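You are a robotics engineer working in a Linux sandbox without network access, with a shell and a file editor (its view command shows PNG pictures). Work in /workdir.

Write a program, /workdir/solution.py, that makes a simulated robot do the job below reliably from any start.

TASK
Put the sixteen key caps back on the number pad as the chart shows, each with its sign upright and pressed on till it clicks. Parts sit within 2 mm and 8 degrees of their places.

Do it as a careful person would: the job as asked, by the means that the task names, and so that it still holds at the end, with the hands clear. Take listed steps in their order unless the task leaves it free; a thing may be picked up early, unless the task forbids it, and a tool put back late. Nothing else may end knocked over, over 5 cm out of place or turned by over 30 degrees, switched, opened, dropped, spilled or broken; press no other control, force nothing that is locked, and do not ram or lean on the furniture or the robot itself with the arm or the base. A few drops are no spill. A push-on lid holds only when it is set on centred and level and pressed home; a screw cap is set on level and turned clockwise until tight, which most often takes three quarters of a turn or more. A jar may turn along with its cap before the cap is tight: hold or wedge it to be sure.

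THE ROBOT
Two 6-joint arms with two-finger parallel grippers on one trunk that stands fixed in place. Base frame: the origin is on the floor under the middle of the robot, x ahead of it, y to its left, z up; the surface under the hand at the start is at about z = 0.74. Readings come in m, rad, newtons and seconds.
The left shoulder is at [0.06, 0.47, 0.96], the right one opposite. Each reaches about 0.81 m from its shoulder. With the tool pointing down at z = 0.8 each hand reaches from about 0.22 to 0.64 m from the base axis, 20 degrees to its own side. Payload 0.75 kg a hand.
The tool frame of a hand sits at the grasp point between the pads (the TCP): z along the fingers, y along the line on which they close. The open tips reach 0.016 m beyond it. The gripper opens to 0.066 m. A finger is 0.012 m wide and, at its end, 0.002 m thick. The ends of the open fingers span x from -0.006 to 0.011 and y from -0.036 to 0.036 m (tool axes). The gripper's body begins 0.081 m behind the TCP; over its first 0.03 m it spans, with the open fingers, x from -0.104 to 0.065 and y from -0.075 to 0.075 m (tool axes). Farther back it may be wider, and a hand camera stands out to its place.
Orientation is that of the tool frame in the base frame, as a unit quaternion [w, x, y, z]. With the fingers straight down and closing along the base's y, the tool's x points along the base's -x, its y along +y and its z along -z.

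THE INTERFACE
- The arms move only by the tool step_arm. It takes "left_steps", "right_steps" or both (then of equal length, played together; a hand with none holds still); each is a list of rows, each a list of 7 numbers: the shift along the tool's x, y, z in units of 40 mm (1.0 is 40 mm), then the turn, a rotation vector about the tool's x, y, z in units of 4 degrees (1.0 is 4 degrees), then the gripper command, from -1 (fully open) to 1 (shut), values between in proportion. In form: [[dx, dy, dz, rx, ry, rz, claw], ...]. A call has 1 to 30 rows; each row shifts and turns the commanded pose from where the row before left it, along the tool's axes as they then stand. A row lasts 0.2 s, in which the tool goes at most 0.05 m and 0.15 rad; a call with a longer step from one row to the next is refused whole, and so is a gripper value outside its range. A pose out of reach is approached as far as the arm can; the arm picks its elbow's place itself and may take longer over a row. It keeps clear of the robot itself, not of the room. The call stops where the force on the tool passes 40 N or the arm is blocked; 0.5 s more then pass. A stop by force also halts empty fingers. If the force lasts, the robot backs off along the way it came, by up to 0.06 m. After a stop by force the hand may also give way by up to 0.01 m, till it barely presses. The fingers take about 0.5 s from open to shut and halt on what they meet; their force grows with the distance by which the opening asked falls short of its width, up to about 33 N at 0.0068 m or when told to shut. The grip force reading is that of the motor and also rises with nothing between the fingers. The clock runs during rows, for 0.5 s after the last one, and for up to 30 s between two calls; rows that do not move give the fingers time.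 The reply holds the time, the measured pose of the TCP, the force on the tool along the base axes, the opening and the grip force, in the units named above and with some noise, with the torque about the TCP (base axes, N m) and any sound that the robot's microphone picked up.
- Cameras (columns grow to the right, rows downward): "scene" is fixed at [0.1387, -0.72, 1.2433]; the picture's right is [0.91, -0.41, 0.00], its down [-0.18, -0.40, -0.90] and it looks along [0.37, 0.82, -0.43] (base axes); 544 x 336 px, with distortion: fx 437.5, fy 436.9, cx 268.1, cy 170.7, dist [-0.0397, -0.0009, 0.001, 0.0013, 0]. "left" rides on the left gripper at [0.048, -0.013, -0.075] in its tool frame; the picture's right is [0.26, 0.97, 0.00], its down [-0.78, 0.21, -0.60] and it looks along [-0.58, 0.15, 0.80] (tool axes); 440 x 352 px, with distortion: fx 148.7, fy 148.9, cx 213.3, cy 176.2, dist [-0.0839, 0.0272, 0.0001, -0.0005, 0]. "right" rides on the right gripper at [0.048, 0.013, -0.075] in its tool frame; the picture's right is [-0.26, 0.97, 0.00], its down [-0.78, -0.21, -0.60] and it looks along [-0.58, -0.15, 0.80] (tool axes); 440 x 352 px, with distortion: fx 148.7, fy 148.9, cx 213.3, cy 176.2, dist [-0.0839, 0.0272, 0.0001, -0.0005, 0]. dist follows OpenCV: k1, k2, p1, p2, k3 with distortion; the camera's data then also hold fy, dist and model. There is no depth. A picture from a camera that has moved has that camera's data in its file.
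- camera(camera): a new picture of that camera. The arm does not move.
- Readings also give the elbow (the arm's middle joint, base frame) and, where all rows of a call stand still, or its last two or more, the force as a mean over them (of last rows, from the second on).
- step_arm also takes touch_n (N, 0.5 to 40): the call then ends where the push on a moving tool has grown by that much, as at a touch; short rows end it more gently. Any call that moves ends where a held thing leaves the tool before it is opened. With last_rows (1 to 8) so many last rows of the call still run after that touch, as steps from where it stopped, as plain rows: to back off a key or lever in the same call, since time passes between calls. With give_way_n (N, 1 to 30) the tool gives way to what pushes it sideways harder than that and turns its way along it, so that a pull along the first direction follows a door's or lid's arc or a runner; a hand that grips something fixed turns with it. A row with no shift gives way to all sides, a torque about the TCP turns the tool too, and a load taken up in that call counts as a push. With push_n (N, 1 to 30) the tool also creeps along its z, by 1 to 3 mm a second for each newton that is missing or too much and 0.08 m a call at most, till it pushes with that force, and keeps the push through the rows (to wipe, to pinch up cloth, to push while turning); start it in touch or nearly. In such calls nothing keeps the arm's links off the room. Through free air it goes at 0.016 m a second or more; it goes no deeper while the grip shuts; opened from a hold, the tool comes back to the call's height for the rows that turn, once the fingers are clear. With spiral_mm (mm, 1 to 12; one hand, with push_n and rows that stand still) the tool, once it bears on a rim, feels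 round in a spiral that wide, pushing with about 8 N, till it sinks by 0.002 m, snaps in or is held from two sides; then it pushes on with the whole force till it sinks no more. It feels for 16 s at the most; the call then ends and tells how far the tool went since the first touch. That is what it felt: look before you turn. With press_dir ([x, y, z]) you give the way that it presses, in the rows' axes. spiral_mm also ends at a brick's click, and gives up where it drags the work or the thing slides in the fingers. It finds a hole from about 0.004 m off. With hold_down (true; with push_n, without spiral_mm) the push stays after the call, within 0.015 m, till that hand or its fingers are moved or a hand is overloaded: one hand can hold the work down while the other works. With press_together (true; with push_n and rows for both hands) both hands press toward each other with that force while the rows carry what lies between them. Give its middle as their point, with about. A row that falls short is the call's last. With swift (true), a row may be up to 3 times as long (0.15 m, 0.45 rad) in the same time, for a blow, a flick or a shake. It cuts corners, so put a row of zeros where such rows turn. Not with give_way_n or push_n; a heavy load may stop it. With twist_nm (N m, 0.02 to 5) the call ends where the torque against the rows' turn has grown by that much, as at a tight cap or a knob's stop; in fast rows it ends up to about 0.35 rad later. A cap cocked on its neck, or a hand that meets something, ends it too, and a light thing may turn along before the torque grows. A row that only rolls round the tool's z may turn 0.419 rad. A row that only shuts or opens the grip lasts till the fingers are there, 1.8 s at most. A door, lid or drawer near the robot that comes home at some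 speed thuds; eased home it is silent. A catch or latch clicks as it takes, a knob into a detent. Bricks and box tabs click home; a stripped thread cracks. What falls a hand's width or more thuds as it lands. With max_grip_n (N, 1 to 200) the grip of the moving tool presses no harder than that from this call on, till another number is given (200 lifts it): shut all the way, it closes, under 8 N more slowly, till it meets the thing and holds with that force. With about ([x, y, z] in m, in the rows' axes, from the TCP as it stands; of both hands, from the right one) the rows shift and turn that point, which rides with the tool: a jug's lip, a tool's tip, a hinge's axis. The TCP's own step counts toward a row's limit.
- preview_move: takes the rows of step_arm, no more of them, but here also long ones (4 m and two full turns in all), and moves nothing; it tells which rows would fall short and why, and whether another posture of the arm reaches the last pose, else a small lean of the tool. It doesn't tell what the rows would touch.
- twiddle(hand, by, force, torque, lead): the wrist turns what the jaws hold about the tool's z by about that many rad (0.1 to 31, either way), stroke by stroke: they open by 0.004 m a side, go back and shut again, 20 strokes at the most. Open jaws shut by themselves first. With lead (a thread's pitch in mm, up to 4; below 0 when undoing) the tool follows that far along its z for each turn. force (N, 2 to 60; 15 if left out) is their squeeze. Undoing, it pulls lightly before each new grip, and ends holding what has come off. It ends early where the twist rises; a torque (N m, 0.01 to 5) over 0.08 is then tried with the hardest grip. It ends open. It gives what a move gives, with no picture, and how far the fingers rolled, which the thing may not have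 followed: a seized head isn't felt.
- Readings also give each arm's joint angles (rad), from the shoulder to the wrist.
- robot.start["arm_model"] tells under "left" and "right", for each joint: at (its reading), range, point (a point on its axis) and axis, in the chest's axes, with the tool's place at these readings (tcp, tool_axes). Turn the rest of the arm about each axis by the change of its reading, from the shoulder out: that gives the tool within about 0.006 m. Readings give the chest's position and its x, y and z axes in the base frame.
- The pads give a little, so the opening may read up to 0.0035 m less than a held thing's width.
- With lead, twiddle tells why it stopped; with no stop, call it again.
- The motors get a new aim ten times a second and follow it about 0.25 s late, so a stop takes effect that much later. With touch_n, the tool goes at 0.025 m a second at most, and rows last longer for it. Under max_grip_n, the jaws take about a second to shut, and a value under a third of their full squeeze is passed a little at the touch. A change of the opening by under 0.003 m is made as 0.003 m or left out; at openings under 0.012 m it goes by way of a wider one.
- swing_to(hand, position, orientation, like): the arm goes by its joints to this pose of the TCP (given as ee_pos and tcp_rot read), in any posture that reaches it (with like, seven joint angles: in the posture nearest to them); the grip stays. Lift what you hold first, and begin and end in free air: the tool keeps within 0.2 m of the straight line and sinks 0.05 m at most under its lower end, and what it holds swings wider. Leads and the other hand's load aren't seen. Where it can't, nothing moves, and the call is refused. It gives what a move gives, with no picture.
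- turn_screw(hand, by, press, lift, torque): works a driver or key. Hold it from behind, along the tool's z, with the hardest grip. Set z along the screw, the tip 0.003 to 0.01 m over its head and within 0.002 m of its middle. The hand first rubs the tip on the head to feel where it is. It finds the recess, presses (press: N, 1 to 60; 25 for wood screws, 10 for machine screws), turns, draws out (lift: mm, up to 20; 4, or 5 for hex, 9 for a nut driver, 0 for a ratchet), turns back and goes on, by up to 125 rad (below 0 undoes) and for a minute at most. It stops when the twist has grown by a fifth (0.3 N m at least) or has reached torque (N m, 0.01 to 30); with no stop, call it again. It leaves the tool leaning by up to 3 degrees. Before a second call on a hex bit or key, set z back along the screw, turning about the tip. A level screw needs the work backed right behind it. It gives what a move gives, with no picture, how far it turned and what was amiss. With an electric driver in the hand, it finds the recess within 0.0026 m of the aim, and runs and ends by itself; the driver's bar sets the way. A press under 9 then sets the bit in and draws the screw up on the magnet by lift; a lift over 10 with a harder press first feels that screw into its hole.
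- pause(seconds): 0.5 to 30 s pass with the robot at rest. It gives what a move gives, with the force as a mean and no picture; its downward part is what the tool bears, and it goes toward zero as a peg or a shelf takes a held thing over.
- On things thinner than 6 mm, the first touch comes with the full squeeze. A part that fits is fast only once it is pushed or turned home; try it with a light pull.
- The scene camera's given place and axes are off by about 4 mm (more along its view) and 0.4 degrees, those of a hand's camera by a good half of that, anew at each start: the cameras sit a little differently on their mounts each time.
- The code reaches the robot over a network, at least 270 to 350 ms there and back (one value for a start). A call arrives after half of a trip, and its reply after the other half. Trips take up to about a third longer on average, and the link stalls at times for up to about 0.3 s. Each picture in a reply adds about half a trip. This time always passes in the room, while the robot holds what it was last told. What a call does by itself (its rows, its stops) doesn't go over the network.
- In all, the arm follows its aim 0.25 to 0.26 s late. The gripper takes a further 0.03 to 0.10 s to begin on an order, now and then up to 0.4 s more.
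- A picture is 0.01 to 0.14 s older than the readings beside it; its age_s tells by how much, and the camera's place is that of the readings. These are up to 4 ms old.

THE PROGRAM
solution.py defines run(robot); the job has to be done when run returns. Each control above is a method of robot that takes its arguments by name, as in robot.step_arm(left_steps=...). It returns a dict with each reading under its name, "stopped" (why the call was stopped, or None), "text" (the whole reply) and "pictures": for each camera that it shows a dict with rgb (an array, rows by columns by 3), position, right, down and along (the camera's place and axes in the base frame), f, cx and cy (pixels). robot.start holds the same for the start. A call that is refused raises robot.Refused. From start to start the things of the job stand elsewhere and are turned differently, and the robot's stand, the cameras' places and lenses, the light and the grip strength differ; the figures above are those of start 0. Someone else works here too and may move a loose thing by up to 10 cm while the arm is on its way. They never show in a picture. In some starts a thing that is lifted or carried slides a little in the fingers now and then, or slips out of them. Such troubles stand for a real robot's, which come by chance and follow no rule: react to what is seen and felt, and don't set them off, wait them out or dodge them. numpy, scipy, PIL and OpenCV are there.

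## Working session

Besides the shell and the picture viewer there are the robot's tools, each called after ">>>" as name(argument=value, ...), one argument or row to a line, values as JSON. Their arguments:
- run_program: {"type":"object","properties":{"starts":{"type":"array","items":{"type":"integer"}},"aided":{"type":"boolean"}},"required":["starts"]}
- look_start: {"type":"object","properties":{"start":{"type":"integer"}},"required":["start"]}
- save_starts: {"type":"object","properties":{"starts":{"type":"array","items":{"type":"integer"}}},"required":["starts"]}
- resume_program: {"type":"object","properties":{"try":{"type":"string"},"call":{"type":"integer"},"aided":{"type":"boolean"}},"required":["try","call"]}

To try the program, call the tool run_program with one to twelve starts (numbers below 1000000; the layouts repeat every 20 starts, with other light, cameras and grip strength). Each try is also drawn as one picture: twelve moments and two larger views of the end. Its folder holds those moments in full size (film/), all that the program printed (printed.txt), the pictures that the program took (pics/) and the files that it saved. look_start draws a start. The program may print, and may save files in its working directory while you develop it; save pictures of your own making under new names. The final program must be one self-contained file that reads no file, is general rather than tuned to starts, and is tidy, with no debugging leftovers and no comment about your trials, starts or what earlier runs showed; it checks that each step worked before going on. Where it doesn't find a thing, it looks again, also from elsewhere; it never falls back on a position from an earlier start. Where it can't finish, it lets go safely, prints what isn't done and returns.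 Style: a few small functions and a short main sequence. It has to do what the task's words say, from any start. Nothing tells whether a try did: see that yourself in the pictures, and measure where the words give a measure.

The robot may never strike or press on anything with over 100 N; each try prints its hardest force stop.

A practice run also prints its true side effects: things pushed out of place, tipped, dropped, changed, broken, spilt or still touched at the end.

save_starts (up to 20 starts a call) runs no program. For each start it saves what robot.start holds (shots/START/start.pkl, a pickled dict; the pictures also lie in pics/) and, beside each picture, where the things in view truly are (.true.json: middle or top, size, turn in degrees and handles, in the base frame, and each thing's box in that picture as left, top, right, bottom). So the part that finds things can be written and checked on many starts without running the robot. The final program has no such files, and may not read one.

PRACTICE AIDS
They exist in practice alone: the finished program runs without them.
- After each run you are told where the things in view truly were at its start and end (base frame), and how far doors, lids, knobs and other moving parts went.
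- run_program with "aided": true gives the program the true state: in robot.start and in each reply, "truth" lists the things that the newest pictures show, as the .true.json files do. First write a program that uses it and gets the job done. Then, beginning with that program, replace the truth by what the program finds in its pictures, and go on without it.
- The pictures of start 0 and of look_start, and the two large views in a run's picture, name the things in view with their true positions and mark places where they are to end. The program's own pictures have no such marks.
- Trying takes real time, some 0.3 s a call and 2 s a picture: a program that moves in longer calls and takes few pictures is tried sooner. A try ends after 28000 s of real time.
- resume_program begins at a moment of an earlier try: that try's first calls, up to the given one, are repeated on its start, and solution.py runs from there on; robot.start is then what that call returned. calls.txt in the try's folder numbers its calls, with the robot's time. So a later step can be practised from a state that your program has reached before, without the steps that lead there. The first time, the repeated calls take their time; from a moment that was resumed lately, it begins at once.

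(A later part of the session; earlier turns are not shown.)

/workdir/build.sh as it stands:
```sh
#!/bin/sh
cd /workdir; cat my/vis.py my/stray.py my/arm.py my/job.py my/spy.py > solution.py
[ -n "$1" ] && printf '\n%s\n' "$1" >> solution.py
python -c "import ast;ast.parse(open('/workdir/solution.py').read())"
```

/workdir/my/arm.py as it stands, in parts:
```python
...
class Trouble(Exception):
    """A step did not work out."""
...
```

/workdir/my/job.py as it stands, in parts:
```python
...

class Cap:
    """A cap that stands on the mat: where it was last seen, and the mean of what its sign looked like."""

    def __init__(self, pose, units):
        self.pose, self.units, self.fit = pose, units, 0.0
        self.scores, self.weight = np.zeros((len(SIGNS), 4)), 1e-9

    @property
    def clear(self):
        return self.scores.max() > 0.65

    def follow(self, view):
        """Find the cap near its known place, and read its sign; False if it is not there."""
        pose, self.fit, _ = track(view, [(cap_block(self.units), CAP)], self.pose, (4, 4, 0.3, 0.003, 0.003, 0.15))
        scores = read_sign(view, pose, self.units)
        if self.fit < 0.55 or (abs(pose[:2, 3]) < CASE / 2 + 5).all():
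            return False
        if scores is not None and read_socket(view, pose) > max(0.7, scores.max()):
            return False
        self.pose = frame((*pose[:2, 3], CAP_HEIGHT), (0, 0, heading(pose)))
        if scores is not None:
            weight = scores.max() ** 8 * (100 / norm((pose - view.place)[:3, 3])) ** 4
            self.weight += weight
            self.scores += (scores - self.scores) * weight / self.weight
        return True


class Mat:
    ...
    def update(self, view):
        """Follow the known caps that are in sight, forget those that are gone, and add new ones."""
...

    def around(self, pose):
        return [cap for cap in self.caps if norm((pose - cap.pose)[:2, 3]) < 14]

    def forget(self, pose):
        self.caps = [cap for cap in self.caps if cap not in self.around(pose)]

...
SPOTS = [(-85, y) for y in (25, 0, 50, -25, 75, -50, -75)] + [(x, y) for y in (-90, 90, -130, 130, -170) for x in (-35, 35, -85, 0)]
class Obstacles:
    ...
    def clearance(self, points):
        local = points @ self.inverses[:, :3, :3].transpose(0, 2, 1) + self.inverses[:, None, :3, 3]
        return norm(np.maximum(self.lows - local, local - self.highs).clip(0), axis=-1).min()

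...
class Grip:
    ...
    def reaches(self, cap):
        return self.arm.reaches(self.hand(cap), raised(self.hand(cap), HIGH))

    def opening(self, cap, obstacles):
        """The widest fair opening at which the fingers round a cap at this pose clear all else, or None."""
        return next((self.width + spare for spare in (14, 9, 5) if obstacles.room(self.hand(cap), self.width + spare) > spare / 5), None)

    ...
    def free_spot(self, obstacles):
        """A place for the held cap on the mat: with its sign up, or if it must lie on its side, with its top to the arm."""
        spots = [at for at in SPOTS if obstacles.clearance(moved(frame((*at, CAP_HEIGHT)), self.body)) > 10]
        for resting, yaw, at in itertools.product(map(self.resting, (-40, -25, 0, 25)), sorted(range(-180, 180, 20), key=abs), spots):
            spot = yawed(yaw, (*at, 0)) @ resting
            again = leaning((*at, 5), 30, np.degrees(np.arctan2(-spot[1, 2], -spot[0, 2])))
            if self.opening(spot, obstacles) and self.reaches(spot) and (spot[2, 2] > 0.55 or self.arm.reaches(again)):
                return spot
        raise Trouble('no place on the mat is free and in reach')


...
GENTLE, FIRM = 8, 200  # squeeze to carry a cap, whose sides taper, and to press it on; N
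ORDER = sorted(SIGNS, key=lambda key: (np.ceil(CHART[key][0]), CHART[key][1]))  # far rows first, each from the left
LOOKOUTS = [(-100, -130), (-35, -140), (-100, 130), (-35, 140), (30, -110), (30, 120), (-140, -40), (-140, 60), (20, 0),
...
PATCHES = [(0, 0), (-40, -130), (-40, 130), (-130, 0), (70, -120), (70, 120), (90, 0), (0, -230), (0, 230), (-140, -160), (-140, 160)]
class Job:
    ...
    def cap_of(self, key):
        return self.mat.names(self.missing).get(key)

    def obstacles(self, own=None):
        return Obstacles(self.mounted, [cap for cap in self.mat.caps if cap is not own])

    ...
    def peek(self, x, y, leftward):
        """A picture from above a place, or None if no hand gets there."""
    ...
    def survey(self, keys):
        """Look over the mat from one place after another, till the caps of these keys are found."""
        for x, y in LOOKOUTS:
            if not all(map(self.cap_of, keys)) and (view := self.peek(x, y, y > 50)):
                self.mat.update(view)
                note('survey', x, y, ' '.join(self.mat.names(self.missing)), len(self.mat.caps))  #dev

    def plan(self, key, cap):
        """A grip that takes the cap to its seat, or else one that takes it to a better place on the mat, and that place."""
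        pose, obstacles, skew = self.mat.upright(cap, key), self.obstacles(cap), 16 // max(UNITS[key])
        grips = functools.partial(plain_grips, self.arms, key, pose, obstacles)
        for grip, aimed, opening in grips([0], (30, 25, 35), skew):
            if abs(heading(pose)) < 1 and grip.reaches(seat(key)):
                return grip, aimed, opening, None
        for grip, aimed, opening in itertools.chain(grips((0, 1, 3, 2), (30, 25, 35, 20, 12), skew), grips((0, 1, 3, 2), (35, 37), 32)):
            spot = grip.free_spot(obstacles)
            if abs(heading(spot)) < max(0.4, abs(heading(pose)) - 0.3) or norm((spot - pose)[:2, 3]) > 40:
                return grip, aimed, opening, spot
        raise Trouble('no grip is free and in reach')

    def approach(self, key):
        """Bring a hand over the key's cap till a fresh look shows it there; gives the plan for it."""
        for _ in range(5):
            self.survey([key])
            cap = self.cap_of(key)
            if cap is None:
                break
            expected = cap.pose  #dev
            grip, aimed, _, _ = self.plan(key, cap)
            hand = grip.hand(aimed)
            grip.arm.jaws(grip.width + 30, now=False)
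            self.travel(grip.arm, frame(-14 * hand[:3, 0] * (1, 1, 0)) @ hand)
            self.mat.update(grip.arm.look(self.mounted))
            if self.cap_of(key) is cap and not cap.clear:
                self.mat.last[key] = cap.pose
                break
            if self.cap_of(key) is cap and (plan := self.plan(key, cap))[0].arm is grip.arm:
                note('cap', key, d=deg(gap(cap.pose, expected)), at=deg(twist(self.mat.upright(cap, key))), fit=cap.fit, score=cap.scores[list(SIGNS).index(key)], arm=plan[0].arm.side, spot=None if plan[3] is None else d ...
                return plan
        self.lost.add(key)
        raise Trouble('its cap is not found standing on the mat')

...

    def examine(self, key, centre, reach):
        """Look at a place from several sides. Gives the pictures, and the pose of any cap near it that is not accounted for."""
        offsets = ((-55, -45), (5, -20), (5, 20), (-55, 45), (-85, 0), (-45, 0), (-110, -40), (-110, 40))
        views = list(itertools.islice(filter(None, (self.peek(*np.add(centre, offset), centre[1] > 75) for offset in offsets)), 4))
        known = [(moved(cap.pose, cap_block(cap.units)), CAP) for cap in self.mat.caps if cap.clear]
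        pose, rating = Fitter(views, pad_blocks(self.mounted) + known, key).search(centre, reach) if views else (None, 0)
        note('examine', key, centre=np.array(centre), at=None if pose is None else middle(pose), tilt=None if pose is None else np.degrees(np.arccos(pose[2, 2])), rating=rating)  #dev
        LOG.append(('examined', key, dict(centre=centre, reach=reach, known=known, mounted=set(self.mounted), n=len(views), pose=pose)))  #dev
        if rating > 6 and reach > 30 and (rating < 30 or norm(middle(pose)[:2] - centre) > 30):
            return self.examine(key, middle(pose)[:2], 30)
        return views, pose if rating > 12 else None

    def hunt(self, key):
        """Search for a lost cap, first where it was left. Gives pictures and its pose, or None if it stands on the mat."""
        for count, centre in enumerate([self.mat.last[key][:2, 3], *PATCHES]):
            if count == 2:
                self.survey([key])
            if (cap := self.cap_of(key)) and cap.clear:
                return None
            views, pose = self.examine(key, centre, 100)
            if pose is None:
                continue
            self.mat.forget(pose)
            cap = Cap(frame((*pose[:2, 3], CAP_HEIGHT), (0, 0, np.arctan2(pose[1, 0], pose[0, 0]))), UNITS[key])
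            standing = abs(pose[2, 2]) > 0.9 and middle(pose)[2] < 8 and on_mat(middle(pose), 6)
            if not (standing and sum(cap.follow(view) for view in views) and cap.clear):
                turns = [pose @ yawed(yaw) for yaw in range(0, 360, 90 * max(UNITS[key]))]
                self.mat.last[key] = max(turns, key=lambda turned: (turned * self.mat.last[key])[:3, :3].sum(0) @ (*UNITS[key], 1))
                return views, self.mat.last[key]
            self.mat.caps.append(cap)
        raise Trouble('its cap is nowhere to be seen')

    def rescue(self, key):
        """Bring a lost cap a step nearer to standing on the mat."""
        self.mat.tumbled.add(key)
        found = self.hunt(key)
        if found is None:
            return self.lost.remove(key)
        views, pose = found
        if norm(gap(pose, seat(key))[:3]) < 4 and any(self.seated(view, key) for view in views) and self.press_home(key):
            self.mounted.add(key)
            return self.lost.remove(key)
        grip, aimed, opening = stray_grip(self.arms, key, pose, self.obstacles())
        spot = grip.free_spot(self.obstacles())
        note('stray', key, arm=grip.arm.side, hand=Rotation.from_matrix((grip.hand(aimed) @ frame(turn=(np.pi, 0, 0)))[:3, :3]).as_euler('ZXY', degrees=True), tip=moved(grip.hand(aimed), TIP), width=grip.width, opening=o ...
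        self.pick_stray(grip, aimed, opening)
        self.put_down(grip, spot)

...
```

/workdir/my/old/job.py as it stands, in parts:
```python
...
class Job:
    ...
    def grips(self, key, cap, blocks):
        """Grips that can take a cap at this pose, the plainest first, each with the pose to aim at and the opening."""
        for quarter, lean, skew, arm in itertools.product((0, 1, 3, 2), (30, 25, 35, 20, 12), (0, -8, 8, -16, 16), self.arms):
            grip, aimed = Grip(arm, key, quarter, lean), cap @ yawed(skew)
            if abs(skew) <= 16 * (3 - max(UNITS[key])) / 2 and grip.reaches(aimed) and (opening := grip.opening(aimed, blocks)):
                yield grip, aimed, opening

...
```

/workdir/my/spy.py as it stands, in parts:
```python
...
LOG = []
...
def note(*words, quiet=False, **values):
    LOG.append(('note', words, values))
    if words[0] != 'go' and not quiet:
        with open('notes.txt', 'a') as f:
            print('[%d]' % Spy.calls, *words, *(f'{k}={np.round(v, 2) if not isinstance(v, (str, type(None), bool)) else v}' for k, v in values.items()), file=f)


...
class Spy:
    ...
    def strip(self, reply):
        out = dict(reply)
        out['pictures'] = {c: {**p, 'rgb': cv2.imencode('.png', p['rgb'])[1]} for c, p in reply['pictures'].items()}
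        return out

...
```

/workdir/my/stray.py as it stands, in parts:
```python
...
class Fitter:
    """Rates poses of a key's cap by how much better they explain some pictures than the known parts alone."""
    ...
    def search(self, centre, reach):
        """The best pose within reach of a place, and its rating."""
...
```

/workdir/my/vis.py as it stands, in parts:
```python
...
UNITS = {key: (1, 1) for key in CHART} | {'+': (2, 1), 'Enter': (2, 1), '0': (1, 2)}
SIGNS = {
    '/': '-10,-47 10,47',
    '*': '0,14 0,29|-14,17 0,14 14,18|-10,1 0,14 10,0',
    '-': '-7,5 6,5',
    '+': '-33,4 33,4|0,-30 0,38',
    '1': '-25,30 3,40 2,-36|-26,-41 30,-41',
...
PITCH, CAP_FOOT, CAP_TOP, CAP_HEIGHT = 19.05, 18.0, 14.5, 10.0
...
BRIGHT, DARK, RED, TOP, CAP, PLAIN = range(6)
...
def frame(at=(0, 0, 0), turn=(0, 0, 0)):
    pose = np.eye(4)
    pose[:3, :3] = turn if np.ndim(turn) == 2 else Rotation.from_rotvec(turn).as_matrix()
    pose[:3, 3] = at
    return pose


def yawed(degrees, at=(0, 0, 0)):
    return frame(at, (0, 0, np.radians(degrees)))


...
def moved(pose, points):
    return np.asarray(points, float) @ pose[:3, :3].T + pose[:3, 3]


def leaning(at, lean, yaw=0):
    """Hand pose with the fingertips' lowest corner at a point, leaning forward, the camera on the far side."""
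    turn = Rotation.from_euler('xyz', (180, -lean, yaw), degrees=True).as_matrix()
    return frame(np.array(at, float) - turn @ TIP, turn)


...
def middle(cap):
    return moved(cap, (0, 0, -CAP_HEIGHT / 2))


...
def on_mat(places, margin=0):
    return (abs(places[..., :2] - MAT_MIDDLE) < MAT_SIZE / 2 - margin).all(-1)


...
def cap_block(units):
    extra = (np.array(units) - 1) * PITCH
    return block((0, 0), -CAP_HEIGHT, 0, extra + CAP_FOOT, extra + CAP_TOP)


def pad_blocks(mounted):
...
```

```bash
cd /workdir; python - <<'E'
import re,glob,collections,numpy as np
S=collections.defaultdict(list); H=collections.defaultdict(list); O=[]; Z=[]; P=[]; SE=collections.defaultdict(list)
for f in sorted(glob.glob('runs/027_*/notes.txt')):
    key=None
    for l in open(f):
        m=re.match(r'\[\d+\] cap (\S+) .*score=\[(.*?)\]',l)
        if m: key=m[1]; S[key].append(max(map(float,m[2].split())))
        m=re.match(r'\[\d+\] held ahead=(\S+) score=(\S+) opening=(\S+)',l)
        if m: H[key].append((float(m[1]),float(m[2])))
        m=re.match(r'\[\d+\] shut opening=(\S+) .*tip=\[(.*?)\] width=(\S+)',l)
        if m: O.append((float(m[1])-float(m[3]),*map(float,m[2].split())))
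        m=re.match(r'\[\d+\] pressed (\S+) at=\[(.*?)\].*clicked=(\S+)',l)
        if m: P.append((*map(float,m[2].split()),m[3]=='True'))
        m=re.match(r'\[\d+\] seated (\S+) d=\[(.*?)\] fit=(\S+) score=(.*)',l)
        if m: SE[m[1]].append((float(m[3]),float(m[4].strip('[]\n').split()[0]) if 'None' not in m[4] else np.nan))
        if 'TROUBLE' in l and 'on purpose' not in l and 'start27' not in f and 'start28' not in f: print(f[5:16],l.strip())
np.set_printoptions(precision=2,suppress=True,linewidth=200)
for k in S: print(k,len(S[k]),np.sort(S[k])[:6],'held',np.sort(np.array(H[k])[:,1])[:5],np.sort(abs(np.array(H[k])[:,0]))[-4:], 'seated',np.sort(np.array(SE[k])[:,1])[:4] if SE[k] else '')
O=np.array(O); print('shut',np.percentile(O,(0,5,50,95,100),axis=0))
P=np.array(P,float); print('pressed',np.percentile(P,(0,5,50,95,100),axis=0), (P[:,3]==0).sum(), len(P))
E
grep -B12 -A25 "does not click" runs/027_start22/notes.txt | cut -c1-200
```

```text
027_start21 [136] TROUBLE - no place on the mat is free and in reach
027_start21 [144] TROUBLE - no place on the mat is free and in reach
027_start21 [152] TROUBLE - no place on the mat is free and in reach
027_start21 [238] TROUBLE + stopped in row 14 (left hand): the held thing left the tool; the commanded pose is now the measured one
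027_start22 [132] TROUBLE - the cap does not click onto its stem
027_start26 [70] TROUBLE / stopped in row 3 (right hand): the held thing left the tool; the commanded pose is now the measured one
027_start26 [100] TROUBLE / stopped in row 3 (right hand): the held thing left the tool; the commanded pose is now the measured one
/ 19 [0.96 0.97 0.97 0.97 0.98 0.98] held [0.76 0.76 0.77 0.8  0.81] [0.56 0.78 0.89 1.11] seated [0.96 0.96 0.97 0.97]
* 10 [0.96 0.97 0.97 0.97 0.97 0.97] held [0.9  0.92 0.93 0.94 0.96] [0.67 0.67 0.78 0.89] seated [0.95 0.96 0.96 0.96]
- 14 [0.68 0.78 0.82 0.84 0.85 0.87] held [0.53 0.53 0.57 0.58 0.6 ] [0.56 0.67 0.78 1.44] seated [0.72 0.78 0.81 0.85]
7 10 [0.96 0.96 0.96 0.97 0.97 0.97] held [0.87 0.91 0.91 0.93 0.93] [0.78 0.78 0.78 1.11] seated [0.95 0.95 0.96 0.96]
8 23 [0.95 0.95 0.95 0.96 0.96 0.96] held [0.77 0.81 0.82 0.83 0.84] [0.78 1.   1.11 1.22] seated [0.95 0.95 0.96 0.96]
+ 22 [0.95 0.96 0.96 0.96 0.96 0.97] held [0.84 0.85 0.86 0.87 0.88] [1.11 1.11 1.22 1.22] seated [0.89 0.95 0.95 0.95]
0 10 [0.95 0.96 0.96 0.97 0.97 0.97] held [0.93 0.93 0.93 0.94 0.94] [0.44 0.44 0.56 0.78] seated [0.94 0.95 0.95 0.95]
Enter 9 [0.94 0.94 0.94 0.95 0.96 0.97] held [0.7  0.7  0.72 0.74 0.74] [0.78 0.78 0.89 1.22] seated [0.84 0.9  0.91 0.93]
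shut [[-18.03  -1.89  -2.87  -2.96]
 [ -3.78  -1.17  -1.59  -1.44]
 [ -3.1    0.21   0.     0.02]
 [ -0.8    1.75   1.52   1.67]
 [ -0.55   4.09   2.71   6.83]]
pressed [[-1.5  -0.98 28.42  0.  ]
 [-0.95 -0.8  29.    1.  ]
 [-0.31 -0.08 29.75  1.  ]
 [ 0.65  0.49 31.26  1.  ]
 [ 1.36  0.97 31.63  1.  ]] 1 62
[105] held ahead=0.11 score=0.9599999785423279 opening=14.2
[106] land * at=[ 0.18  0.68 32.23] F=3.6
[108] pressed * at=[-0.7  -0.45 28.97] F=0.6 clicked=True
[112] seated * d=[-0.3  -0.01 -0.    0.02  0.04  0.78] fit=1.0 score=[0.98 0.64 0.25 0.62]
[114] cap - d=[ 0.31  0.13  0.    0.    0.   -0.57] at=[-66.79  87.81  10.     0.     0.    12.24] fit=0.8 score=[0.84 0.79 0.75 0.78] arm=right spot=None
[115] touch tip=[-67.94  89.38  -0.05] F=8.4
[123] shut opening=14.6 before=[ 0.37  0.28 -0.19] tip=[0.3  0.71 0.95] width=18.0
[125] held ahead=-1.44 score=0.7099999785423279 opening=14.6
[128] held ahead=0.11 score=0.7400000095367432 opening=14.0
[129] land - at=[-1.14 -0.54 32.6 ] F=1.9
[130] harder
[132] pressed - at=[ 1.36  0.64 29.72] F=1.3 clicked=False
[132] TROUBLE - the cap does not click onto its stem
[134] REPLY step_arm None stopped in row 3 (right hand): the held thing left the tool; the commanded pose is now the measured one
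[145] examine - centre=[  3.88 -14.01] at=[ 24.36 -33.71  20.86] tilt=24.3 rating=15.81
[153] examine - centre=[ 24.36 -33.71] at=[ 24.73 -33.54  20.63] tilt=23.55 rating=20.58
[153] stray - arm=right hand=[  8.77  -0.   -45.  ] tip=[ 21.77 -34.    18.63] width=18.0 opening=27.0 room=2.64 spot=[-85.    25.     5.07] tilt=0.46
[162] shut opening=16.0 before=[-0.19  0.72 -0.25] tip=[-0.38  1.54 -0.2 ] width=18.0
[164] down at=[-0.78  1.25 -0.04 -0.01 -0.13  0.03] F=6.0 opening=15.8
[170] cap - d=[0.3  0.01 0.   0.   0.   0.35] at=[-85.29  26.    10.     0.     0.    -1.35] fit=0.84 score=[0.82 0.75 0.7  0.77] arm=right spot=None
[171] touch tip=[-83.79  27.61   0.22] F=5.7
[176] shut opening=14.8 before=[0.18 0.44 0.13] tip=[-0.6   0.01 -0.54] width=18.0
[178] held ahead=-0.56 score=0.699999988079071 opening=14.8
[181] held ahead=0.0 score=0.7099999785423279 opening=14.2
[182] land - at=[ 0.86  1.02 32.88] F=3.5
[184] pressed - at=[-0.6  -0.98 29.58] F=-0.5 clicked=True
[188] seated - d=[-0.22 -0.02 -0.    0.02  0.03  0.77] fit=1.0 score=[0.81 0.7  0.64 0.74]
[190] cap 7 d=[ 1.42 -0.18  0.    0.    0.   -0.21] at=[ -64.55 -196.02   10.      0.      0.      8.63] fit=0.72 score=[ 0.98 -0.16  0.77 -0.14] arm=right spot=None
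[191] touch tip=[ -64.82 -192.16    0.55] F=3.4
[195] shut opening=14.8 before=[ 0.73 -0.11 -0.14] tip=[0.93 0.29 0.17] width=18.0
[197] held ahead=-0.22 score=0.9800000190734863 opening=14.8
[199] DROP 7 at=[17.2  23.09 44.  ] speed=41.66
[199] TROUBLE 7 dropped on purpose
[213] examine 7 centre=[22.82 37.88] at=[ 9.06  8.95 25.53] tilt=100.61 rating=28.76
[221] examine 7 centre=[9.06 8.95] at=[ 9.04  9.99 25.44] tilt=100.34 rating=43.25
[221] stray 7 arm=right hand=[  3.81   0.   -35.  ] tip=[ 9.04  9.99 23.44] width=18.0 opening=32.0 room=3.31 spot=[-85.   -25.     8.37] tilt=25.37
[234] shut opening=17.2 before=[0.35 0.44 0.45] tip=[0.99 1.42 1.41] width=18.0
[236] down at=[ 0.25 -0.7  -0.76 -0.11 -0.24 -0.04] F=3.8 opening=17.2
```

```bash
cd /workdir; grep -H "\] \(cap\|seated\) - " runs/027_*/notes.txt | sed 's/d=\[[^]]*\]//' | cut -c6-200
```

```text
027_start21/notes.txt:[108] cap -  at=[-67.28  88.19  10.     0.     0.    13.26] fit=0.85 score=[0.88 0.83 0.78 0.79] arm=right spot=None
027_start21/notes.txt:[372] cap -  at=[ -34.99 -127.9    10.      0.      0.     19.41] fit=1.0 score=[0.89 0.77 0.72 0.82] arm=right spot=None
027_start21/notes.txt:[390] seated -  fit=1.0 score=[0.86 0.72 0.66 0.77]
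027_start21/notes.txt:[392] seated -  fit=0.94 score=[0.89 0.7  0.52 0.78]
027_start22/notes.txt:[114] cap -  at=[-66.79  87.81  10.     0.     0.    12.24] fit=0.8 score=[0.84 0.79 0.75 0.78] arm=right spot=None
027_start22/notes.txt:[170] cap -  at=[-85.29  26.    10.     0.     0.    -1.35] fit=0.84 score=[0.82 0.75 0.7  0.77] arm=right spot=None
027_start22/notes.txt:[188] seated -  fit=1.0 score=[0.81 0.7  0.64 0.74]
027_start22/notes.txt:[504] seated -  fit=0.97 score=[0.86 0.75 0.67 0.78]
027_start23/notes.txt:[68] cap -  at=[-67.12  88.01  10.     0.     0.    13.32] fit=0.88 score=[0.92 0.82 0.75 0.84] arm=right spot=None
027_start23/notes.txt:[92] seated -  fit=0.97 score=[0.9  0.78 0.76 0.86]
027_start23/notes.txt:[291] seated -  fit=1.0 score=[0.91 0.76 0.49 0.76]
027_start24/notes.txt:[69] cap -  at=[-67.02  88.2   10.     0.     0.    12.92] fit=0.98 score=[0.89 0.83 0.74 0.81] arm=right spot=None
027_start24/notes.txt:[141] cap -  at=[ -82.26   25.66   10.     -0.     -0.   -177.82] fit=0.8 score=[0.63 0.75 0.78 0.59] arm=left spot=[-85.  75.  10.   0.  -0. -60.]
027_start24/notes.txt:[155] cap -  at=[ -84.11   74.28   10.     -0.     -0.   -151.51] fit=0.75 score=[0.67 0.62 0.64 0.68] arm=left spot=[-85.  25.  10.  -0.  -0.   0.]
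027_start24/notes.txt:[169] cap -  at=[-86.32  25.14  10.     0.     0.    89.05] fit=1.0 score=[0.77 0.87 0.8  0.69] arm=right spot=[-85.  25.  10.  -0.  -0.   0.]
027_start24/notes.txt:[181] cap -  at=[-84.2   29.22  10.     0.     0.     1.68] fit=0.98 score=[0.91 0.81 0.72 0.82] arm=right spot=None
027_start24/notes.txt:[196] seated -  fit=0.97 score=[0.88 0.76 0.68 0.81]
027_start24/notes.txt:[494] seated -  fit=0.97 score=[0.94 0.78 0.55 0.79]
027_start25/notes.txt:[187] cap -  at=[-67.23  87.98  10.     0.     0.    13.33] fit=0.85 score=[0.89 0.8  0.72 0.79] arm=right spot=None
027_start25/notes.txt:[210] seated -  fit=0.91 score=[0.91 0.84 0.68 0.8 ]
027_start25/notes.txt:[445] seated -  fit=0.97 score=[0.92 0.72 0.56 0.82]
027_start26/notes.txt:[180] cap -  at=[-67.34  87.95  10.     0.     0.    13.41] fit=0.88 score=[0.85 0.73 0.68 0.77] arm=right spot=None
027_start26/notes.txt:[197] seated -  fit=0.94 score=[0.78 0.69 0.62 0.7 ]
027_start26/notes.txt:[389] seated -  fit=1.0 score=[0.88 0.73 0.62 0.77]
027_start27/notes.txt:[198] cap -  at=[-66.68  88.04  10.     0.     0.    12.75] fit=0.83 score=[0.87 0.79 0.71 0.8 ] arm=right spot=None
027_start27/notes.txt:[213] seated -  fit=0.75 score=[0.85 0.76 0.66 0.74]
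027_start27/notes.txt:[555] seated -  fit=1.0 score=[0.89 0.75 0.61 0.78]
027_start28/notes.txt:[539] cap -  at=[-66.61  87.51  10.     0.     0.    14.42] fit=0.81 score=[0.87 0.78 0.72 0.79] arm=right spot=None
027_start28/notes.txt:[565] seated -  fit=0.76 score=[0.72 0.59 0.52 0.66]
```

```bash
cd /workdir/my; cat t24.py | head -30; sed -n 60,110p ../runs/027_start21/notes.txt | grep -v "held\|touch\|shut" | cut -c1-200 | tail -5; grep -A40 "\[3[0-4][0-9]\] examine -" ../runs/027_start21/notes.txt | grep "examine\|stray\|down\|cap" | cut -c1-220 | head -20
```

```text
from rep import *
L=load('../runs/015_start15')
job=Job(Fake(L[0][2]))
for arm in job.arms: arm.pad=frame((520,-50,748))
def fill(skip):
    job.mat.caps=[]
    for k,(x,y,a) in TRUE.items():
        if k in skip: continue
        c=Cap(yawed(a,(x,y,10)),UNITS[k]); c.scores[list(SIGNS).index(k),0]=1; job.mat.caps.append(c)
def tilt(p): return round(np.degrees(np.arccos(np.clip(p[2,2],-1,1))))
if __name__=='__main__':
  for key,at in (('8',(-85,25)),('+',(-85,-50)),('8',(2,193)),('0',(90,-30)),('Del',(64,93))):
    for yaw in (0,40,90,135,180,-135,-90,-40):
        fill([key]); pose=yawed(yaw,(*at,10)); t0=time.time(); out=[]
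        try:
          for i in range(5):
            c=Cap(pose,UNITS[key]); c.scores[list(SIGNS).index(key),0]=1; job.mat.caps.append(c)
            g,aimed,op,spot=job.plan(key,c); job.mat.caps.remove(c)
            h=g.hand(aimed); out.append('%s%d/%d'%(g.arm.side[0],round(np.degrees(np.arctan2(h[0,1],-h[1,1]))),round(np.degrees(np.arcsin(norm(h[:2,2]))))))
            if spot is None: out.append('mount'); break
            out.append('->%d,%d,%d'%(*np.round(spot[:2,3]),round(np.degrees(heading(spot))))); pose=spot
        except Trouble as e: out.append(str(e))
        print(key,at,yaw,*out,'%.1fs'%(time.time()-t0))
[324] examine - centre=[-31.13  83.5 ] at=[-34.06  86.98   8.43] tilt=89.92 rating=47.87
[324] stray - arm=left hand=[-51.15   0.   -25.  ] tip=[-34.06  86.98   6.43] width=18.0 opening=32.0 room=6.9 spot=[-85.   130.     9.79] tilt=78.92
[341] down at=[-0.03 -0.29 -1.61 -0.04 -0.24 -0.36] F=4.8 opening=16.7
[354] examine - centre=[-88.15 126.24] at=[-84.86 129.13   8.69] tilt=98.46 rating=59.26
[354] stray - arm=right hand=[ 47.89  -0.   -35.  ] tip=[-84.86 129.13   6.69] width=18.0 opening=32.0 room=9.7 spot=[ -35.   -130.      8.17] tilt=23.48
[324] examine - centre=[-31.13  83.5 ] at=[-34.06  86.98   8.43] tilt=89.92 rating=47.87
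[324] stray - arm=left hand=[-51.15   0.   -25.  ] tip=[-34.06  86.98   6.43] width=18.0 opening=32.0 room=6.9 spot=[-85.   130.     9.79] tilt=78.92
[341] down at=[-0.03 -0.29 -1.61 -0.04 -0.24 -0.36] F=4.8 opening=16.7
[354] examine - centre=[-88.15 126.24] at=[-84.86 129.13   8.69] tilt=98.46 rating=59.26
[354] stray - arm=right hand=[ 47.89  -0.   -35.  ] tip=[-84.86 129.13   6.69] width=18.0 opening=32.0 room=9.7 spot=[ -35.   -130.      8.17] tilt=23.48
[365] down at=[-0.28  1.22 -1.45  0.27 -0.1   0.05] F=4.0 opening=17.3
[372] cap - d=[-0.39 -0.6   0.    0.    0.   -0.79] at=[ -34.99 -127.9    10.      0.      0.     19.41] fit=1.0 score=[0.89 0.77 0.72 0.82] arm=right spot=None
```

```bash
cd /workdir/my; python - <<'E'
def sub(f,a,b):
    s=open(f).read(); assert s.count(a)==1,(f,a,s.count(a)); open(f,'w').write(s.replace(a,b))
sub('job.py',"grips((0, 1, 3, 2), (35, 37), 32)","grips((0, 1, 3, 2), [35], 32)")
sub('job.py','''        """A place for the held cap on the mat: with its sign up, or if it must lie on its side, with its top to the arm."""
        spots = [at for at in SPOTS if obstacles.clearance(moved(frame((*at, CAP_HEIGHT)), self.body)) > 10]
        for resting, yaw, at in itertools.product(map(self.resting, (-40, -25, 0, 25)), sorted(range(-180, 180, 20), key=abs), spots):
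            spot = yawed(yaw, (*at, 0)) @ resting
            again = leaning((*at, 5), 30, np.degrees(np.arctan2(-spot[1, 2], -spot[0, 2])))
            if self.opening(spot, obstacles) and self.reaches(spot) and (spot[2, 2] > 0.55 or self.arm.reaches(again)):
                return spot
        raise Trouble('no place on the mat is free and in reach')
''','''        """A place for the held cap on the mat: with its sign up, or else on its side, best with its top to the arm."""
        spots = [at for at in SPOTS if obstacles.clearance(moved(frame((*at, CAP_HEIGHT)), self.body)) > 10]
        fallback = None
        for resting, yaw, at in itertools.product(map(self.resting, (-40, -25, 0, 25)), sorted(range(-180, 180, 20), key=abs), spots):
            spot = yawed(yaw, (*at, 0)) @ resting
            if self.opening(spot, obstacles) and self.reaches(spot):
                if spot[2, 2] > 0.55 or self.arm.reaches(leaning((*at, 5), 30, np.degrees(np.arctan2(-spot[1, 2], -spot[0, 2])))):
                    return spot
                if fallback is None or spot[0, 2] < fallback[0, 2]:
                    fallback = spot
        if fallback is None:
            raise Trouble('no place on the mat is free and in reach')
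        return fallback
''')
sub('job.py','''    def obstacles(self, own=None):''','''    def stands(self, key):
        """Whether the key's cap is known to stand on the mat, by a clear sight of its sign."""
        return (cap := self.cap_of(key)) is not None and cap.scores[list(SIGNS).index(key)].max() > LEGIBLE

    def obstacles(self, own=None):''')
sub('job.py','''    @property
    def clear(self):
        return self.scores.max() > 0.65

''','')
sub('job.py','''class Cap:
''','''LEGIBLE = 0.65  # a sign that is read with a lower score may be a cap's blank side


class Cap:
''')
sub('job.py',"if self.cap_of(key) is cap and not cap.clear:","if self.cap_of(key) is cap and not self.stands(key):")
s=open('job.py').read()
a=s.index('    def examine(self'); b=s.index('    def rescue(self')
s=s[:a]+'''    def examine(self, key, centre, reach):
        """Look at a place from several sides for a cap that is not accounted for. Gives a rating, the pictures and its pose."""
        offsets = ((-55, -45), (5, -20), (5, 20), (-55, 45), (-85, 0), (-45, 0), (-110, -40), (-110, 40))
        views = list(itertools.islice(filter(None, (self.peek(*np.add(centre, offset), centre[1] > 75) for offset in offsets)), 4))
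        for view in views:
            self.mat.update(view)
        if self.stands(key) or not views:
            return 0, views, None
        known = [(moved(self.cap_of(other).pose, cap_block(UNITS[other])), CAP) for other in self.missing if self.stands(other)]
        pose, rating = Fitter(views, pad_blocks(self.mounted) + known, key).search(centre, reach)
        note('examine', key, centre=np.array(centre), at=middle(pose), tilt=np.degrees(np.arccos(pose[2, 2])), rating=rating)  #dev
        LOG.append(('examined', key, dict(centre=centre, reach=reach, known=known, mounted=set(self.mounted), n=len(views), pose=pose)))  #dev
        if rating > 0 and reach > 30 and (rating < 30 or norm(middle(pose)[:2] - centre) > 30):
            return self.examine(key, middle(pose)[:2], 30)
        return 0 if self.mat.adopt(pose, UNITS[key], views) else rating, views, pose

    def hunt(self, key):
        """Search for a lost cap, first where it was left. Gives pictures and its pose, or None if it stands on the mat."""
        best = 0, None, None
        for count, centre in enumerate([self.mat.last[key][:2, 3], *PATCHES]):
            if count == 2 and best[0] < CERTAIN:
                self.survey([key])
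            if not self.stands(key) and best[0] < CERTAIN:
                best = max(best, self.examine(key, centre, 100), key=lambda find: find[0])
        rating, views, pose = best
        if self.stands(key):
            return None
        if rating < LIKELY:
            raise Trouble('its cap is nowhere to be seen')
        self.mat.forget(pose)
        turns = [pose @ yawed(yaw) for yaw in range(0, 360, 90 * max(UNITS[key]))]
        self.mat.last[key] = max(turns, key=lambda turned: (turned * self.mat.last[key])[:3, :3].sum(0) @ (*UNITS[key], 1))
        return views, self.mat.last[key]

'''+s[b:]
open('job.py','w').write(s)
sub('job.py','''    def around(self, pose):''','''    def adopt(self, pose, units, views):
        """Add a cap that seems to lie level at this pose, if the pictures show a sign on its top; True if they do."""
        cap = Cap(frame((*pose[:2, 3], CAP_HEIGHT), (0, 0, np.arctan2(pose[1, 0], pose[0, 0]))), units)
        level = abs(pose[2, 2]) > 0.9 and middle(pose)[2] < 8 and on_mat(middle(pose), 6)
        if level and sum(map(cap.follow, views)) and cap.scores.max() > LEGIBLE:
            self.forget(cap.pose)
            self.caps.append(cap)
        return cap in self.caps

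    def around(self, pose):''')
sub('job.py','''ORDER = sorted''','''LIKELY, CERTAIN = 4, 20  # ratings of a lost cap's pose that will do after a whole search, and at once
ORDER = sorted''')
E
grep -n "\.clear" *.py | grep -v "^t[0-9]"; cd ..; ./build.sh
```

```text
job.py:107:        return min(self.clearance(points), points[:, 2].min() + 3, points[-len(body):, 2].min() - 8)
job.py:136:        spots = [at for at in SPOTS if obstacles.clearance(moved(frame((*at, CAP_HEIGHT)), self.body)) > 10]
```

```bash
cd /workdir; tail -3 runs/027_start27/solution.py; ./build.sh "DROP=0.35; KEYS=['/','*','-','7','8','+','0','Enter']; BUDGET=850"; tail -2 solution.py
```

```text
    raise Trouble('dropped on purpose')

DROP = 0.35; KEYS = ['/', '*', '-', '7', '8', '+', '0', 'Enter']

DROP=0.35; KEYS=['/','*','-','7','8','+','0','Enter']; BUDGET=850
```

>>> run_program(
  starts=[27,28,21,29,30,31],
  aided=true,
)

```text
start 27: the program ran to its end; ended at 750 s after 385 calls; force stops 0; side effects: none; picture: runs/028_start27/film.png
truly, at the start (base frame, m): key cap middle [0.582, 0.093, 0.753], turned -94.0 degrees; key cap middle [0.52, -0.192, 0.753], turned -85.0 degrees; key cap middle [0.452, 0.038, 0.753], turned -77.0 degrees; key cap middle [0.455, 0.092, 0.753], turned -85.0 degrees; key cap middle [0.454, -0.247, 0.753], turned -81.0 degrees; key cap middle [0.522, 0.143, 0.753], turned -85.0 degrees; key cap middle [0.521, 0.042, 0.753], turned -93.0 degrees; key cap middle [0.587, -0.191, 0.753], turned -100.0 degrees; key cap middle [0.452, 0.145, 0.753], turned -79.0 degrees; key cap middle [0.517, -0.247, 0.753], turned -94.0 degrees; key cap middle [0.457, -0.194, 0.753], turned -86.0 degrees; key cap middle [0.523, -0.142, 0.753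], turned -79.0 degrees; key cap middle [0.453, -0.141, 0.753], turned -80.0 degrees; key cap middle [0.518, 0.096, 0.753], turned -90.0 degrees; key cap middle [0.584, 0.043, 0.753], turned -91.0 degrees; key cap middle [0.586, -0.142, 0.753], turned -96.0 degrees
truly, at the end (base frame, m): key cap middle [0.558, -0.04, 0.773], turned -90.0 degrees; key cap middle [0.558, -0.059, 0.773], turned -90.0 degrees; key cap middle [0.558, -0.078, 0.773], turned -90.0 degrees; key cap middle [0.529, -0.078, 0.773], turned -90.0 degrees; key cap middle [0.539, -0.021, 0.773], turned -90.0 degrees; key cap middle [0.539, -0.04, 0.773], turned -90.0 degrees; key cap middle [0.521, 0.042, 0.753], turned -93.0 degrees; key cap middle [0.587, -0.191, 0.753], turned -100.0 degrees; key cap middle [0.453, 0.145, 0.753], turned -79.0 degrees; key cap middle [0.518, -0.246, 0.753], turned -94.0 degrees; key cap middle [0.457, -0.194, 0.753], turned -86.0 degrees; key cap middle [0.523, -0.142, 0.753], turned -79.0 degrees; key cap middle [0.454, -0.141, 0.753], turned -80.0 degrees; key cap middle [0.482, -0.03, 0.773], turned -90.0 degrees; key cap middle [0.584, 0.043, 0.753], turned -91.0 degrees; key cap middle [0.491, -0.078, 0.773], turned -90.0 degrees
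Key /: dropped on purpose
Key *: dropped on purpose
Key 8: dropped on purpose
Key +: dropped on purpose
Not done: 9 4 5 6 1 2 3 Del
real 1076 cpu 95

start 28: the program ran to its end; ended at 898 s after 418 calls; force stops 0; side effects: none; picture: runs/028_start28/film.png
truly, at the start (base frame, m): key cap middle [0.582, 0.093, 0.753], turned -94.0 degrees; key cap middle [0.52, -0.192, 0.753], turned -85.0 degrees; key cap middle [0.452, 0.038, 0.753], turned -77.0 degrees; key cap middle [0.455, 0.092, 0.753], turned -85.0 degrees; key cap middle [0.454, -0.246, 0.753], turned -81.0 degrees; key cap middle [0.522, 0.143, 0.753], turned -85.0 degrees; key cap middle [0.521, 0.042, 0.753], turned -93.0 degrees; key cap middle [0.587, -0.191, 0.753], turned -100.0 degrees; key cap middle [0.452, 0.145, 0.753], turned -79.0 degrees; key cap middle [0.517, -0.247, 0.753], turned -94.0 degrees; key cap middle [0.457, -0.194, 0.753], turned -86.0 degrees; key cap middle [0.523, -0.142, 0.753], turned -79.0 degrees; key cap middle [0.453, -0.141, 0.753], turned -80.0 degrees; key cap middle [0.517, 0.096, 0.753], turned -90.0 degrees; key cap middle [0.584, 0.043, 0.753], turned -91.0 degrees; key cap middle [0.586, -0.142, 0.753], turned -96.0 degrees
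truly, at the end (base frame, m): key cap middle [0.558, -0.04, 0.773], turned -90.0 degrees; key cap middle [0.558, -0.059, 0.773], turned -90.0 degrees; key cap middle [0.558, -0.078, 0.773], turned -90.0 degrees; key cap middle [0.53, -0.078, 0.773], turned -90.0 degrees; key cap middle [0.539, -0.021, 0.773], turned -89.0 degrees; key cap middle [0.539, -0.04, 0.773], turned -90.0 degrees; key cap middle [0.521, 0.043, 0.753], turned -93.0 degrees; key cap middle [0.587, -0.19, 0.753], turned -100.0 degrees; key cap middle [0.453, 0.146, 0.753], turned -79.0 degrees; key cap middle [0.518, -0.246, 0.753], turned -94.0 degrees; key cap middle [0.457, -0.193, 0.753], turned -86.0 degrees; key cap middle [0.523, -0.141, 0.753], turned -79.0 degrees; key cap middle [0.454, -0.14, 0.753], turned -80.0 degrees; key cap middle [0.482, -0.031, 0.773], turned -93.0 degrees; key cap middle [0.584, 0.044, 0.753], turned -91.0 degrees; key cap middle [0.492, -0.078, 0.773], turned -89.0 degrees
Key *: dropped on purpose
Key *: the fingers do not hold the cap
Key -: stopped in row 1 (right hand): the held thing left the tool; the commanded pose is now the measured one
Key +: dropped on purpose
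Key 0: dropped on purpose
Not done: 9 4 5 6 1 2 3 Del
real 1308 cpu 129

start 21: the program ran to its end; ended at 616 s after 289 calls; force stops 0; side effects: none; picture: runs/028_start21/film.png
truly, at the start (base frame, m): key cap middle [0.582, 0.093, 0.753], turned -94.0 degrees; key cap middle [0.52, -0.192, 0.753], turned -85.0 degrees; key cap middle [0.452, 0.038, 0.753], turned -77.0 degrees; key cap middle [0.455, 0.092, 0.753], turned -85.0 degrees; key cap middle [0.454, -0.246, 0.753], turned -81.0 degrees; key cap middle [0.522, 0.143, 0.753], turned -85.0 degrees; key cap middle [0.521, 0.042, 0.753], turned -93.0 degrees; key cap middle [0.587, -0.191, 0.753], turned -100.0 degrees; key cap middle [0.452, 0.145, 0.753], turned -79.0 degrees; key cap middle [0.517, -0.247, 0.753], turned -94.0 degrees; key cap middle [0.457, -0.194, 0.753], turned -86.0 degrees; key cap middle [0.523, -0.142, 0.753], turned -79.0 degrees; key cap middle [0.453, -0.141, 0.753], turned -80.0 degrees; key cap middle [0.517, 0.096, 0.753], turned -90.0 degrees; key cap middle [0.584, 0.043, 0.753], turned -91.0 degrees; key cap middle [0.586, -0.142, 0.753], turned -96.0 degrees
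truly, at the end (base frame, m): key cap middle [0.654, 0.066, 0.753], turned -89.0 degrees; key cap middle [0.562, -0.06, 0.773], turned -91.0 degrees; key cap middle [0.561, -0.079, 0.773], turned -90.0 degrees; key cap middle [0.533, -0.078, 0.773], turned -91.0 degrees; key cap middle [0.543, -0.021, 0.773], turned -90.0 degrees; key cap middle [0.543, -0.04, 0.773], turned -91.0 degrees; key cap middle [0.525, 0.043, 0.753], turned -94.0 degrees; key cap middle [0.589, -0.191, 0.753], turned -101.0 degrees; key cap middle [0.457, 0.146, 0.753], turned -79.0 degrees; key cap middle [0.519, -0.246, 0.753], turned -95.0 degrees; key cap middle [0.459, -0.192, 0.753], turned -86.0 degrees; key cap middle [0.526, -0.141, 0.753], turned -80.0 degrees; key cap middle [0.456, -0.139, 0.753], turned -80.0 degrees; key cap middle [0.486, -0.03, 0.773], turned -91.0 degrees; key cap middle [0.588, 0.043, 0.753], turned -92.0 degrees; key cap middle [0.495, -0.078, 0.773], turned -91.0 degrees
Key /: the fingers do not hold the cap
Key /: the fingers do not hold the cap
Key /: no grip is free and in reach
Key /: no grip is free and in reach
Key /: no grip is free and in reach
Key *: dropped on purpose
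Key 7: dropped on purpose
Key +: dropped on purpose
Key /: no grip is free and in reach
Key /: no grip is free and in reach
Key /: no grip is free and in reach
Not done: / 9 4 5 6 1 2 3 Del
real 921 cpu 143

start 29: the program ran to its end; ended at 757 s after 384 calls; force stops 0; side effects: none; picture: runs/028_start29/film.png
truly, at the start (base frame, m): key cap middle [0.582, 0.093, 0.753], turned -94.0 degrees; key cap middle [0.52, -0.192, 0.753], turned -85.0 degrees; key cap middle [0.452, 0.038, 0.753], turned -77.0 degrees; key cap middle [0.455, 0.092, 0.753], turned -85.0 degrees; key cap middle [0.454, -0.247, 0.753], turned -81.0 degrees; key cap middle [0.522, 0.143, 0.753], turned -85.0 degrees; key cap middle [0.521, 0.042, 0.753], turned -93.0 degrees; key cap middle [0.587, -0.191, 0.753], turned -100.0 degrees; key cap middle [0.452, 0.145, 0.753], turned -79.0 degrees; key cap middle [0.517, -0.247, 0.753], turned -94.0 degrees; key cap middle [0.457, -0.194, 0.753], turned -86.0 degrees; key cap middle [0.523, -0.142, 0.753], turned -79.0 degrees; key cap middle [0.453, -0.141, 0.753], turned -80.0 degrees; key cap middle [0.518, 0.096, 0.753], turned -90.0 degrees; key cap middle [0.584, 0.043, 0.753], turned -91.0 degrees; key cap middle [0.586, -0.142, 0.753], turned -96.0 degrees
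truly, at the end (base frame, m): key cap middle [0.558, -0.04, 0.773], turned -90.0 degrees; key cap middle [0.558, -0.059, 0.773], turned -89.0 degrees; key cap middle [0.558, -0.078, 0.773], turned -90.0 degrees; key cap middle [0.53, -0.078, 0.773], turned -89.0 degrees; key cap middle [0.539, -0.021, 0.773], turned -90.0 degrees; key cap middle [0.539, -0.04, 0.773], turned -90.0 degrees; key cap middle [0.521, 0.042, 0.753], turned -93.0 degrees; key cap middle [0.587, -0.19, 0.753], turned -100.0 degrees; key cap middle [0.453, 0.146, 0.753], turned -79.0 degrees; key cap middle [0.518, -0.246, 0.753], turned -94.0 degrees; key cap middle [0.493, -0.186, 0.753], turned -91.0 degrees; key cap middle [0.523, -0.141, 0.753], turned -79.0 degrees; key cap middle [0.454, -0.14, 0.753], turned -80.0 degrees; key cap middle [0.482, -0.031, 0.773], turned -90.0 degrees; key cap middle [0.584, 0.043, 0.753], turned -91.0 degrees; key cap middle [0.492, -0.078, 0.773], turned -91.0 degrees
Key -: dropped on purpose
Key 8: dropped on purpose
Key Enter: dropped on purpose
Not done: 9 4 5 6 1 2 3 Del
real 1072 cpu 98

start 30: the program ran to its end; ended at 519 s after 277 calls; force stops 0; side effects: none; picture: runs/028_start30/film.png
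truly, at the start (base frame, m): key cap middle [0.582, 0.093, 0.753], turned -94.0 degrees; key cap middle [0.52, -0.192, 0.753], turned -85.0 degrees; key cap middle [0.452, 0.038, 0.753], turned -77.0 degrees; key cap middle [0.455, 0.092, 0.753], turned -85.0 degrees; key cap middle [0.454, -0.247, 0.753], turned -81.0 degrees; key cap middle [0.522, 0.143, 0.753], turned -85.0 degrees; key cap middle [0.521, 0.042, 0.753], turned -93.0 degrees; key cap middle [0.587, -0.191, 0.753], turned -100.0 degrees; key cap middle [0.452, 0.145, 0.753], turned -79.0 degrees; key cap middle [0.517, -0.247, 0.753], turned -94.0 degrees; key cap middle [0.457, -0.194, 0.753], turned -86.0 degrees; key cap middle [0.523, -0.142, 0.753], turned -79.0 degrees; key cap middle [0.453, -0.141, 0.753], turned -80.0 degrees; key cap middle [0.518, 0.096, 0.753], turned -90.0 degrees; key cap middle [0.584, 0.043, 0.753], turned -91.0 degrees; key cap middle [0.586, -0.142, 0.753], turned -96.0 degrees
truly, at the end (base frame, m): key cap middle [0.558, -0.04, 0.773], turned -89.0 degrees; key cap middle [0.558, -0.059, 0.773], turned -90.0 degrees; key cap middle [0.558, -0.078, 0.773], turned -90.0 degrees; key cap middle [0.53, -0.078, 0.773], turned -90.0 degrees; key cap middle [0.539, -0.021, 0.773], turned -90.0 degrees; key cap middle [0.539, -0.04, 0.773], turned -90.0 degrees; key cap middle [0.521, 0.043, 0.753], turned -93.0 degrees; key cap middle [0.587, -0.19, 0.753], turned -100.0 degrees; key cap middle [0.453, 0.146, 0.753], turned -79.0 degrees; key cap middle [0.518, -0.246, 0.753], turned -94.0 degrees; key cap middle [0.457, -0.193, 0.753], turned -86.0 degrees; key cap middle [0.523, -0.141, 0.753], turned -79.0 degrees; key cap middle [0.454, -0.14, 0.753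], turned -80.0 degrees; key cap middle [0.482, -0.03, 0.773], turned -89.0 degrees; key cap middle [0.584, 0.043, 0.753], turned -91.0 degrees; key cap middle [0.492, -0.078, 0.773], turned -91.0 degrees
Key /: dropped on purpose
Key 8: dropped on purpose
Not done: 9 4 5 6 1 2 3 Del
real 795 cpu 43

start 31: the program ran to its end; ended at 441 s after 236 calls; force stops 0; side effects: none; picture: runs/028_start31/film.png
truly, at the start (base frame, m): key cap middle [0.582, 0.093, 0.753], turned -94.0 degrees; key cap middle [0.52, -0.192, 0.753], turned -85.0 degrees; key cap middle [0.452, 0.038, 0.753], turned -77.0 degrees; key cap middle [0.455, 0.092, 0.753], turned -85.0 degrees; key cap middle [0.454, -0.247, 0.753], turned -81.0 degrees; key cap middle [0.522, 0.143, 0.753], turned -85.0 degrees; key cap middle [0.521, 0.042, 0.753], turned -93.0 degrees; key cap middle [0.587, -0.191, 0.753], turned -100.0 degrees; key cap middle [0.452, 0.145, 0.753], turned -79.0 degrees; key cap middle [0.517, -0.247, 0.753], turned -94.0 degrees; key cap middle [0.457, -0.194, 0.753], turned -86.0 degrees; key cap middle [0.523, -0.142, 0.753], turned -79.0 degrees; key cap middle [0.453, -0.141, 0.753], turned -80.0 degrees; key cap middle [0.518, 0.096, 0.753], turned -90.0 degrees; key cap middle [0.584, 0.043, 0.753], turned -91.0 degrees; key cap middle [0.586, -0.142, 0.753], turned -96.0 degrees
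truly, at the end (base frame, m): key cap middle [0.558, -0.04, 0.773], turned -90.0 degrees; key cap middle [0.558, -0.059, 0.773], turned -90.0 degrees; key cap middle [0.558, -0.078, 0.773], turned -89.0 degrees; key cap middle [0.53, -0.078, 0.773], turned -90.0 degrees; key cap middle [0.539, -0.021, 0.773], turned -89.0 degrees; key cap middle [0.539, -0.04, 0.773], turned -89.0 degrees; key cap middle [0.521, 0.043, 0.753], turned -93.0 degrees; key cap middle [0.587, -0.19, 0.753], turned -100.0 degrees; key cap middle [0.453, 0.146, 0.753], turned -79.0 degrees; key cap middle [0.518, -0.246, 0.753], turned -94.0 degrees; key cap middle [0.457, -0.193, 0.753], turned -86.0 degrees; key cap middle [0.523, -0.141, 0.753], turned -79.0 degrees; key cap middle [0.454, -0.14, 0.753], turned -80.0 degrees; key cap middle [0.482, -0.03, 0.773], turned -90.0 degrees; key cap middle [0.584, 0.043, 0.753], turned -91.0 degrees; key cap middle [0.492, -0.078, 0.773], turned -89.0 degrees
Key 8: dropped on purpose
Not done: 9 4 5 6 1 2 3 Del
real 687 cpu 37
```

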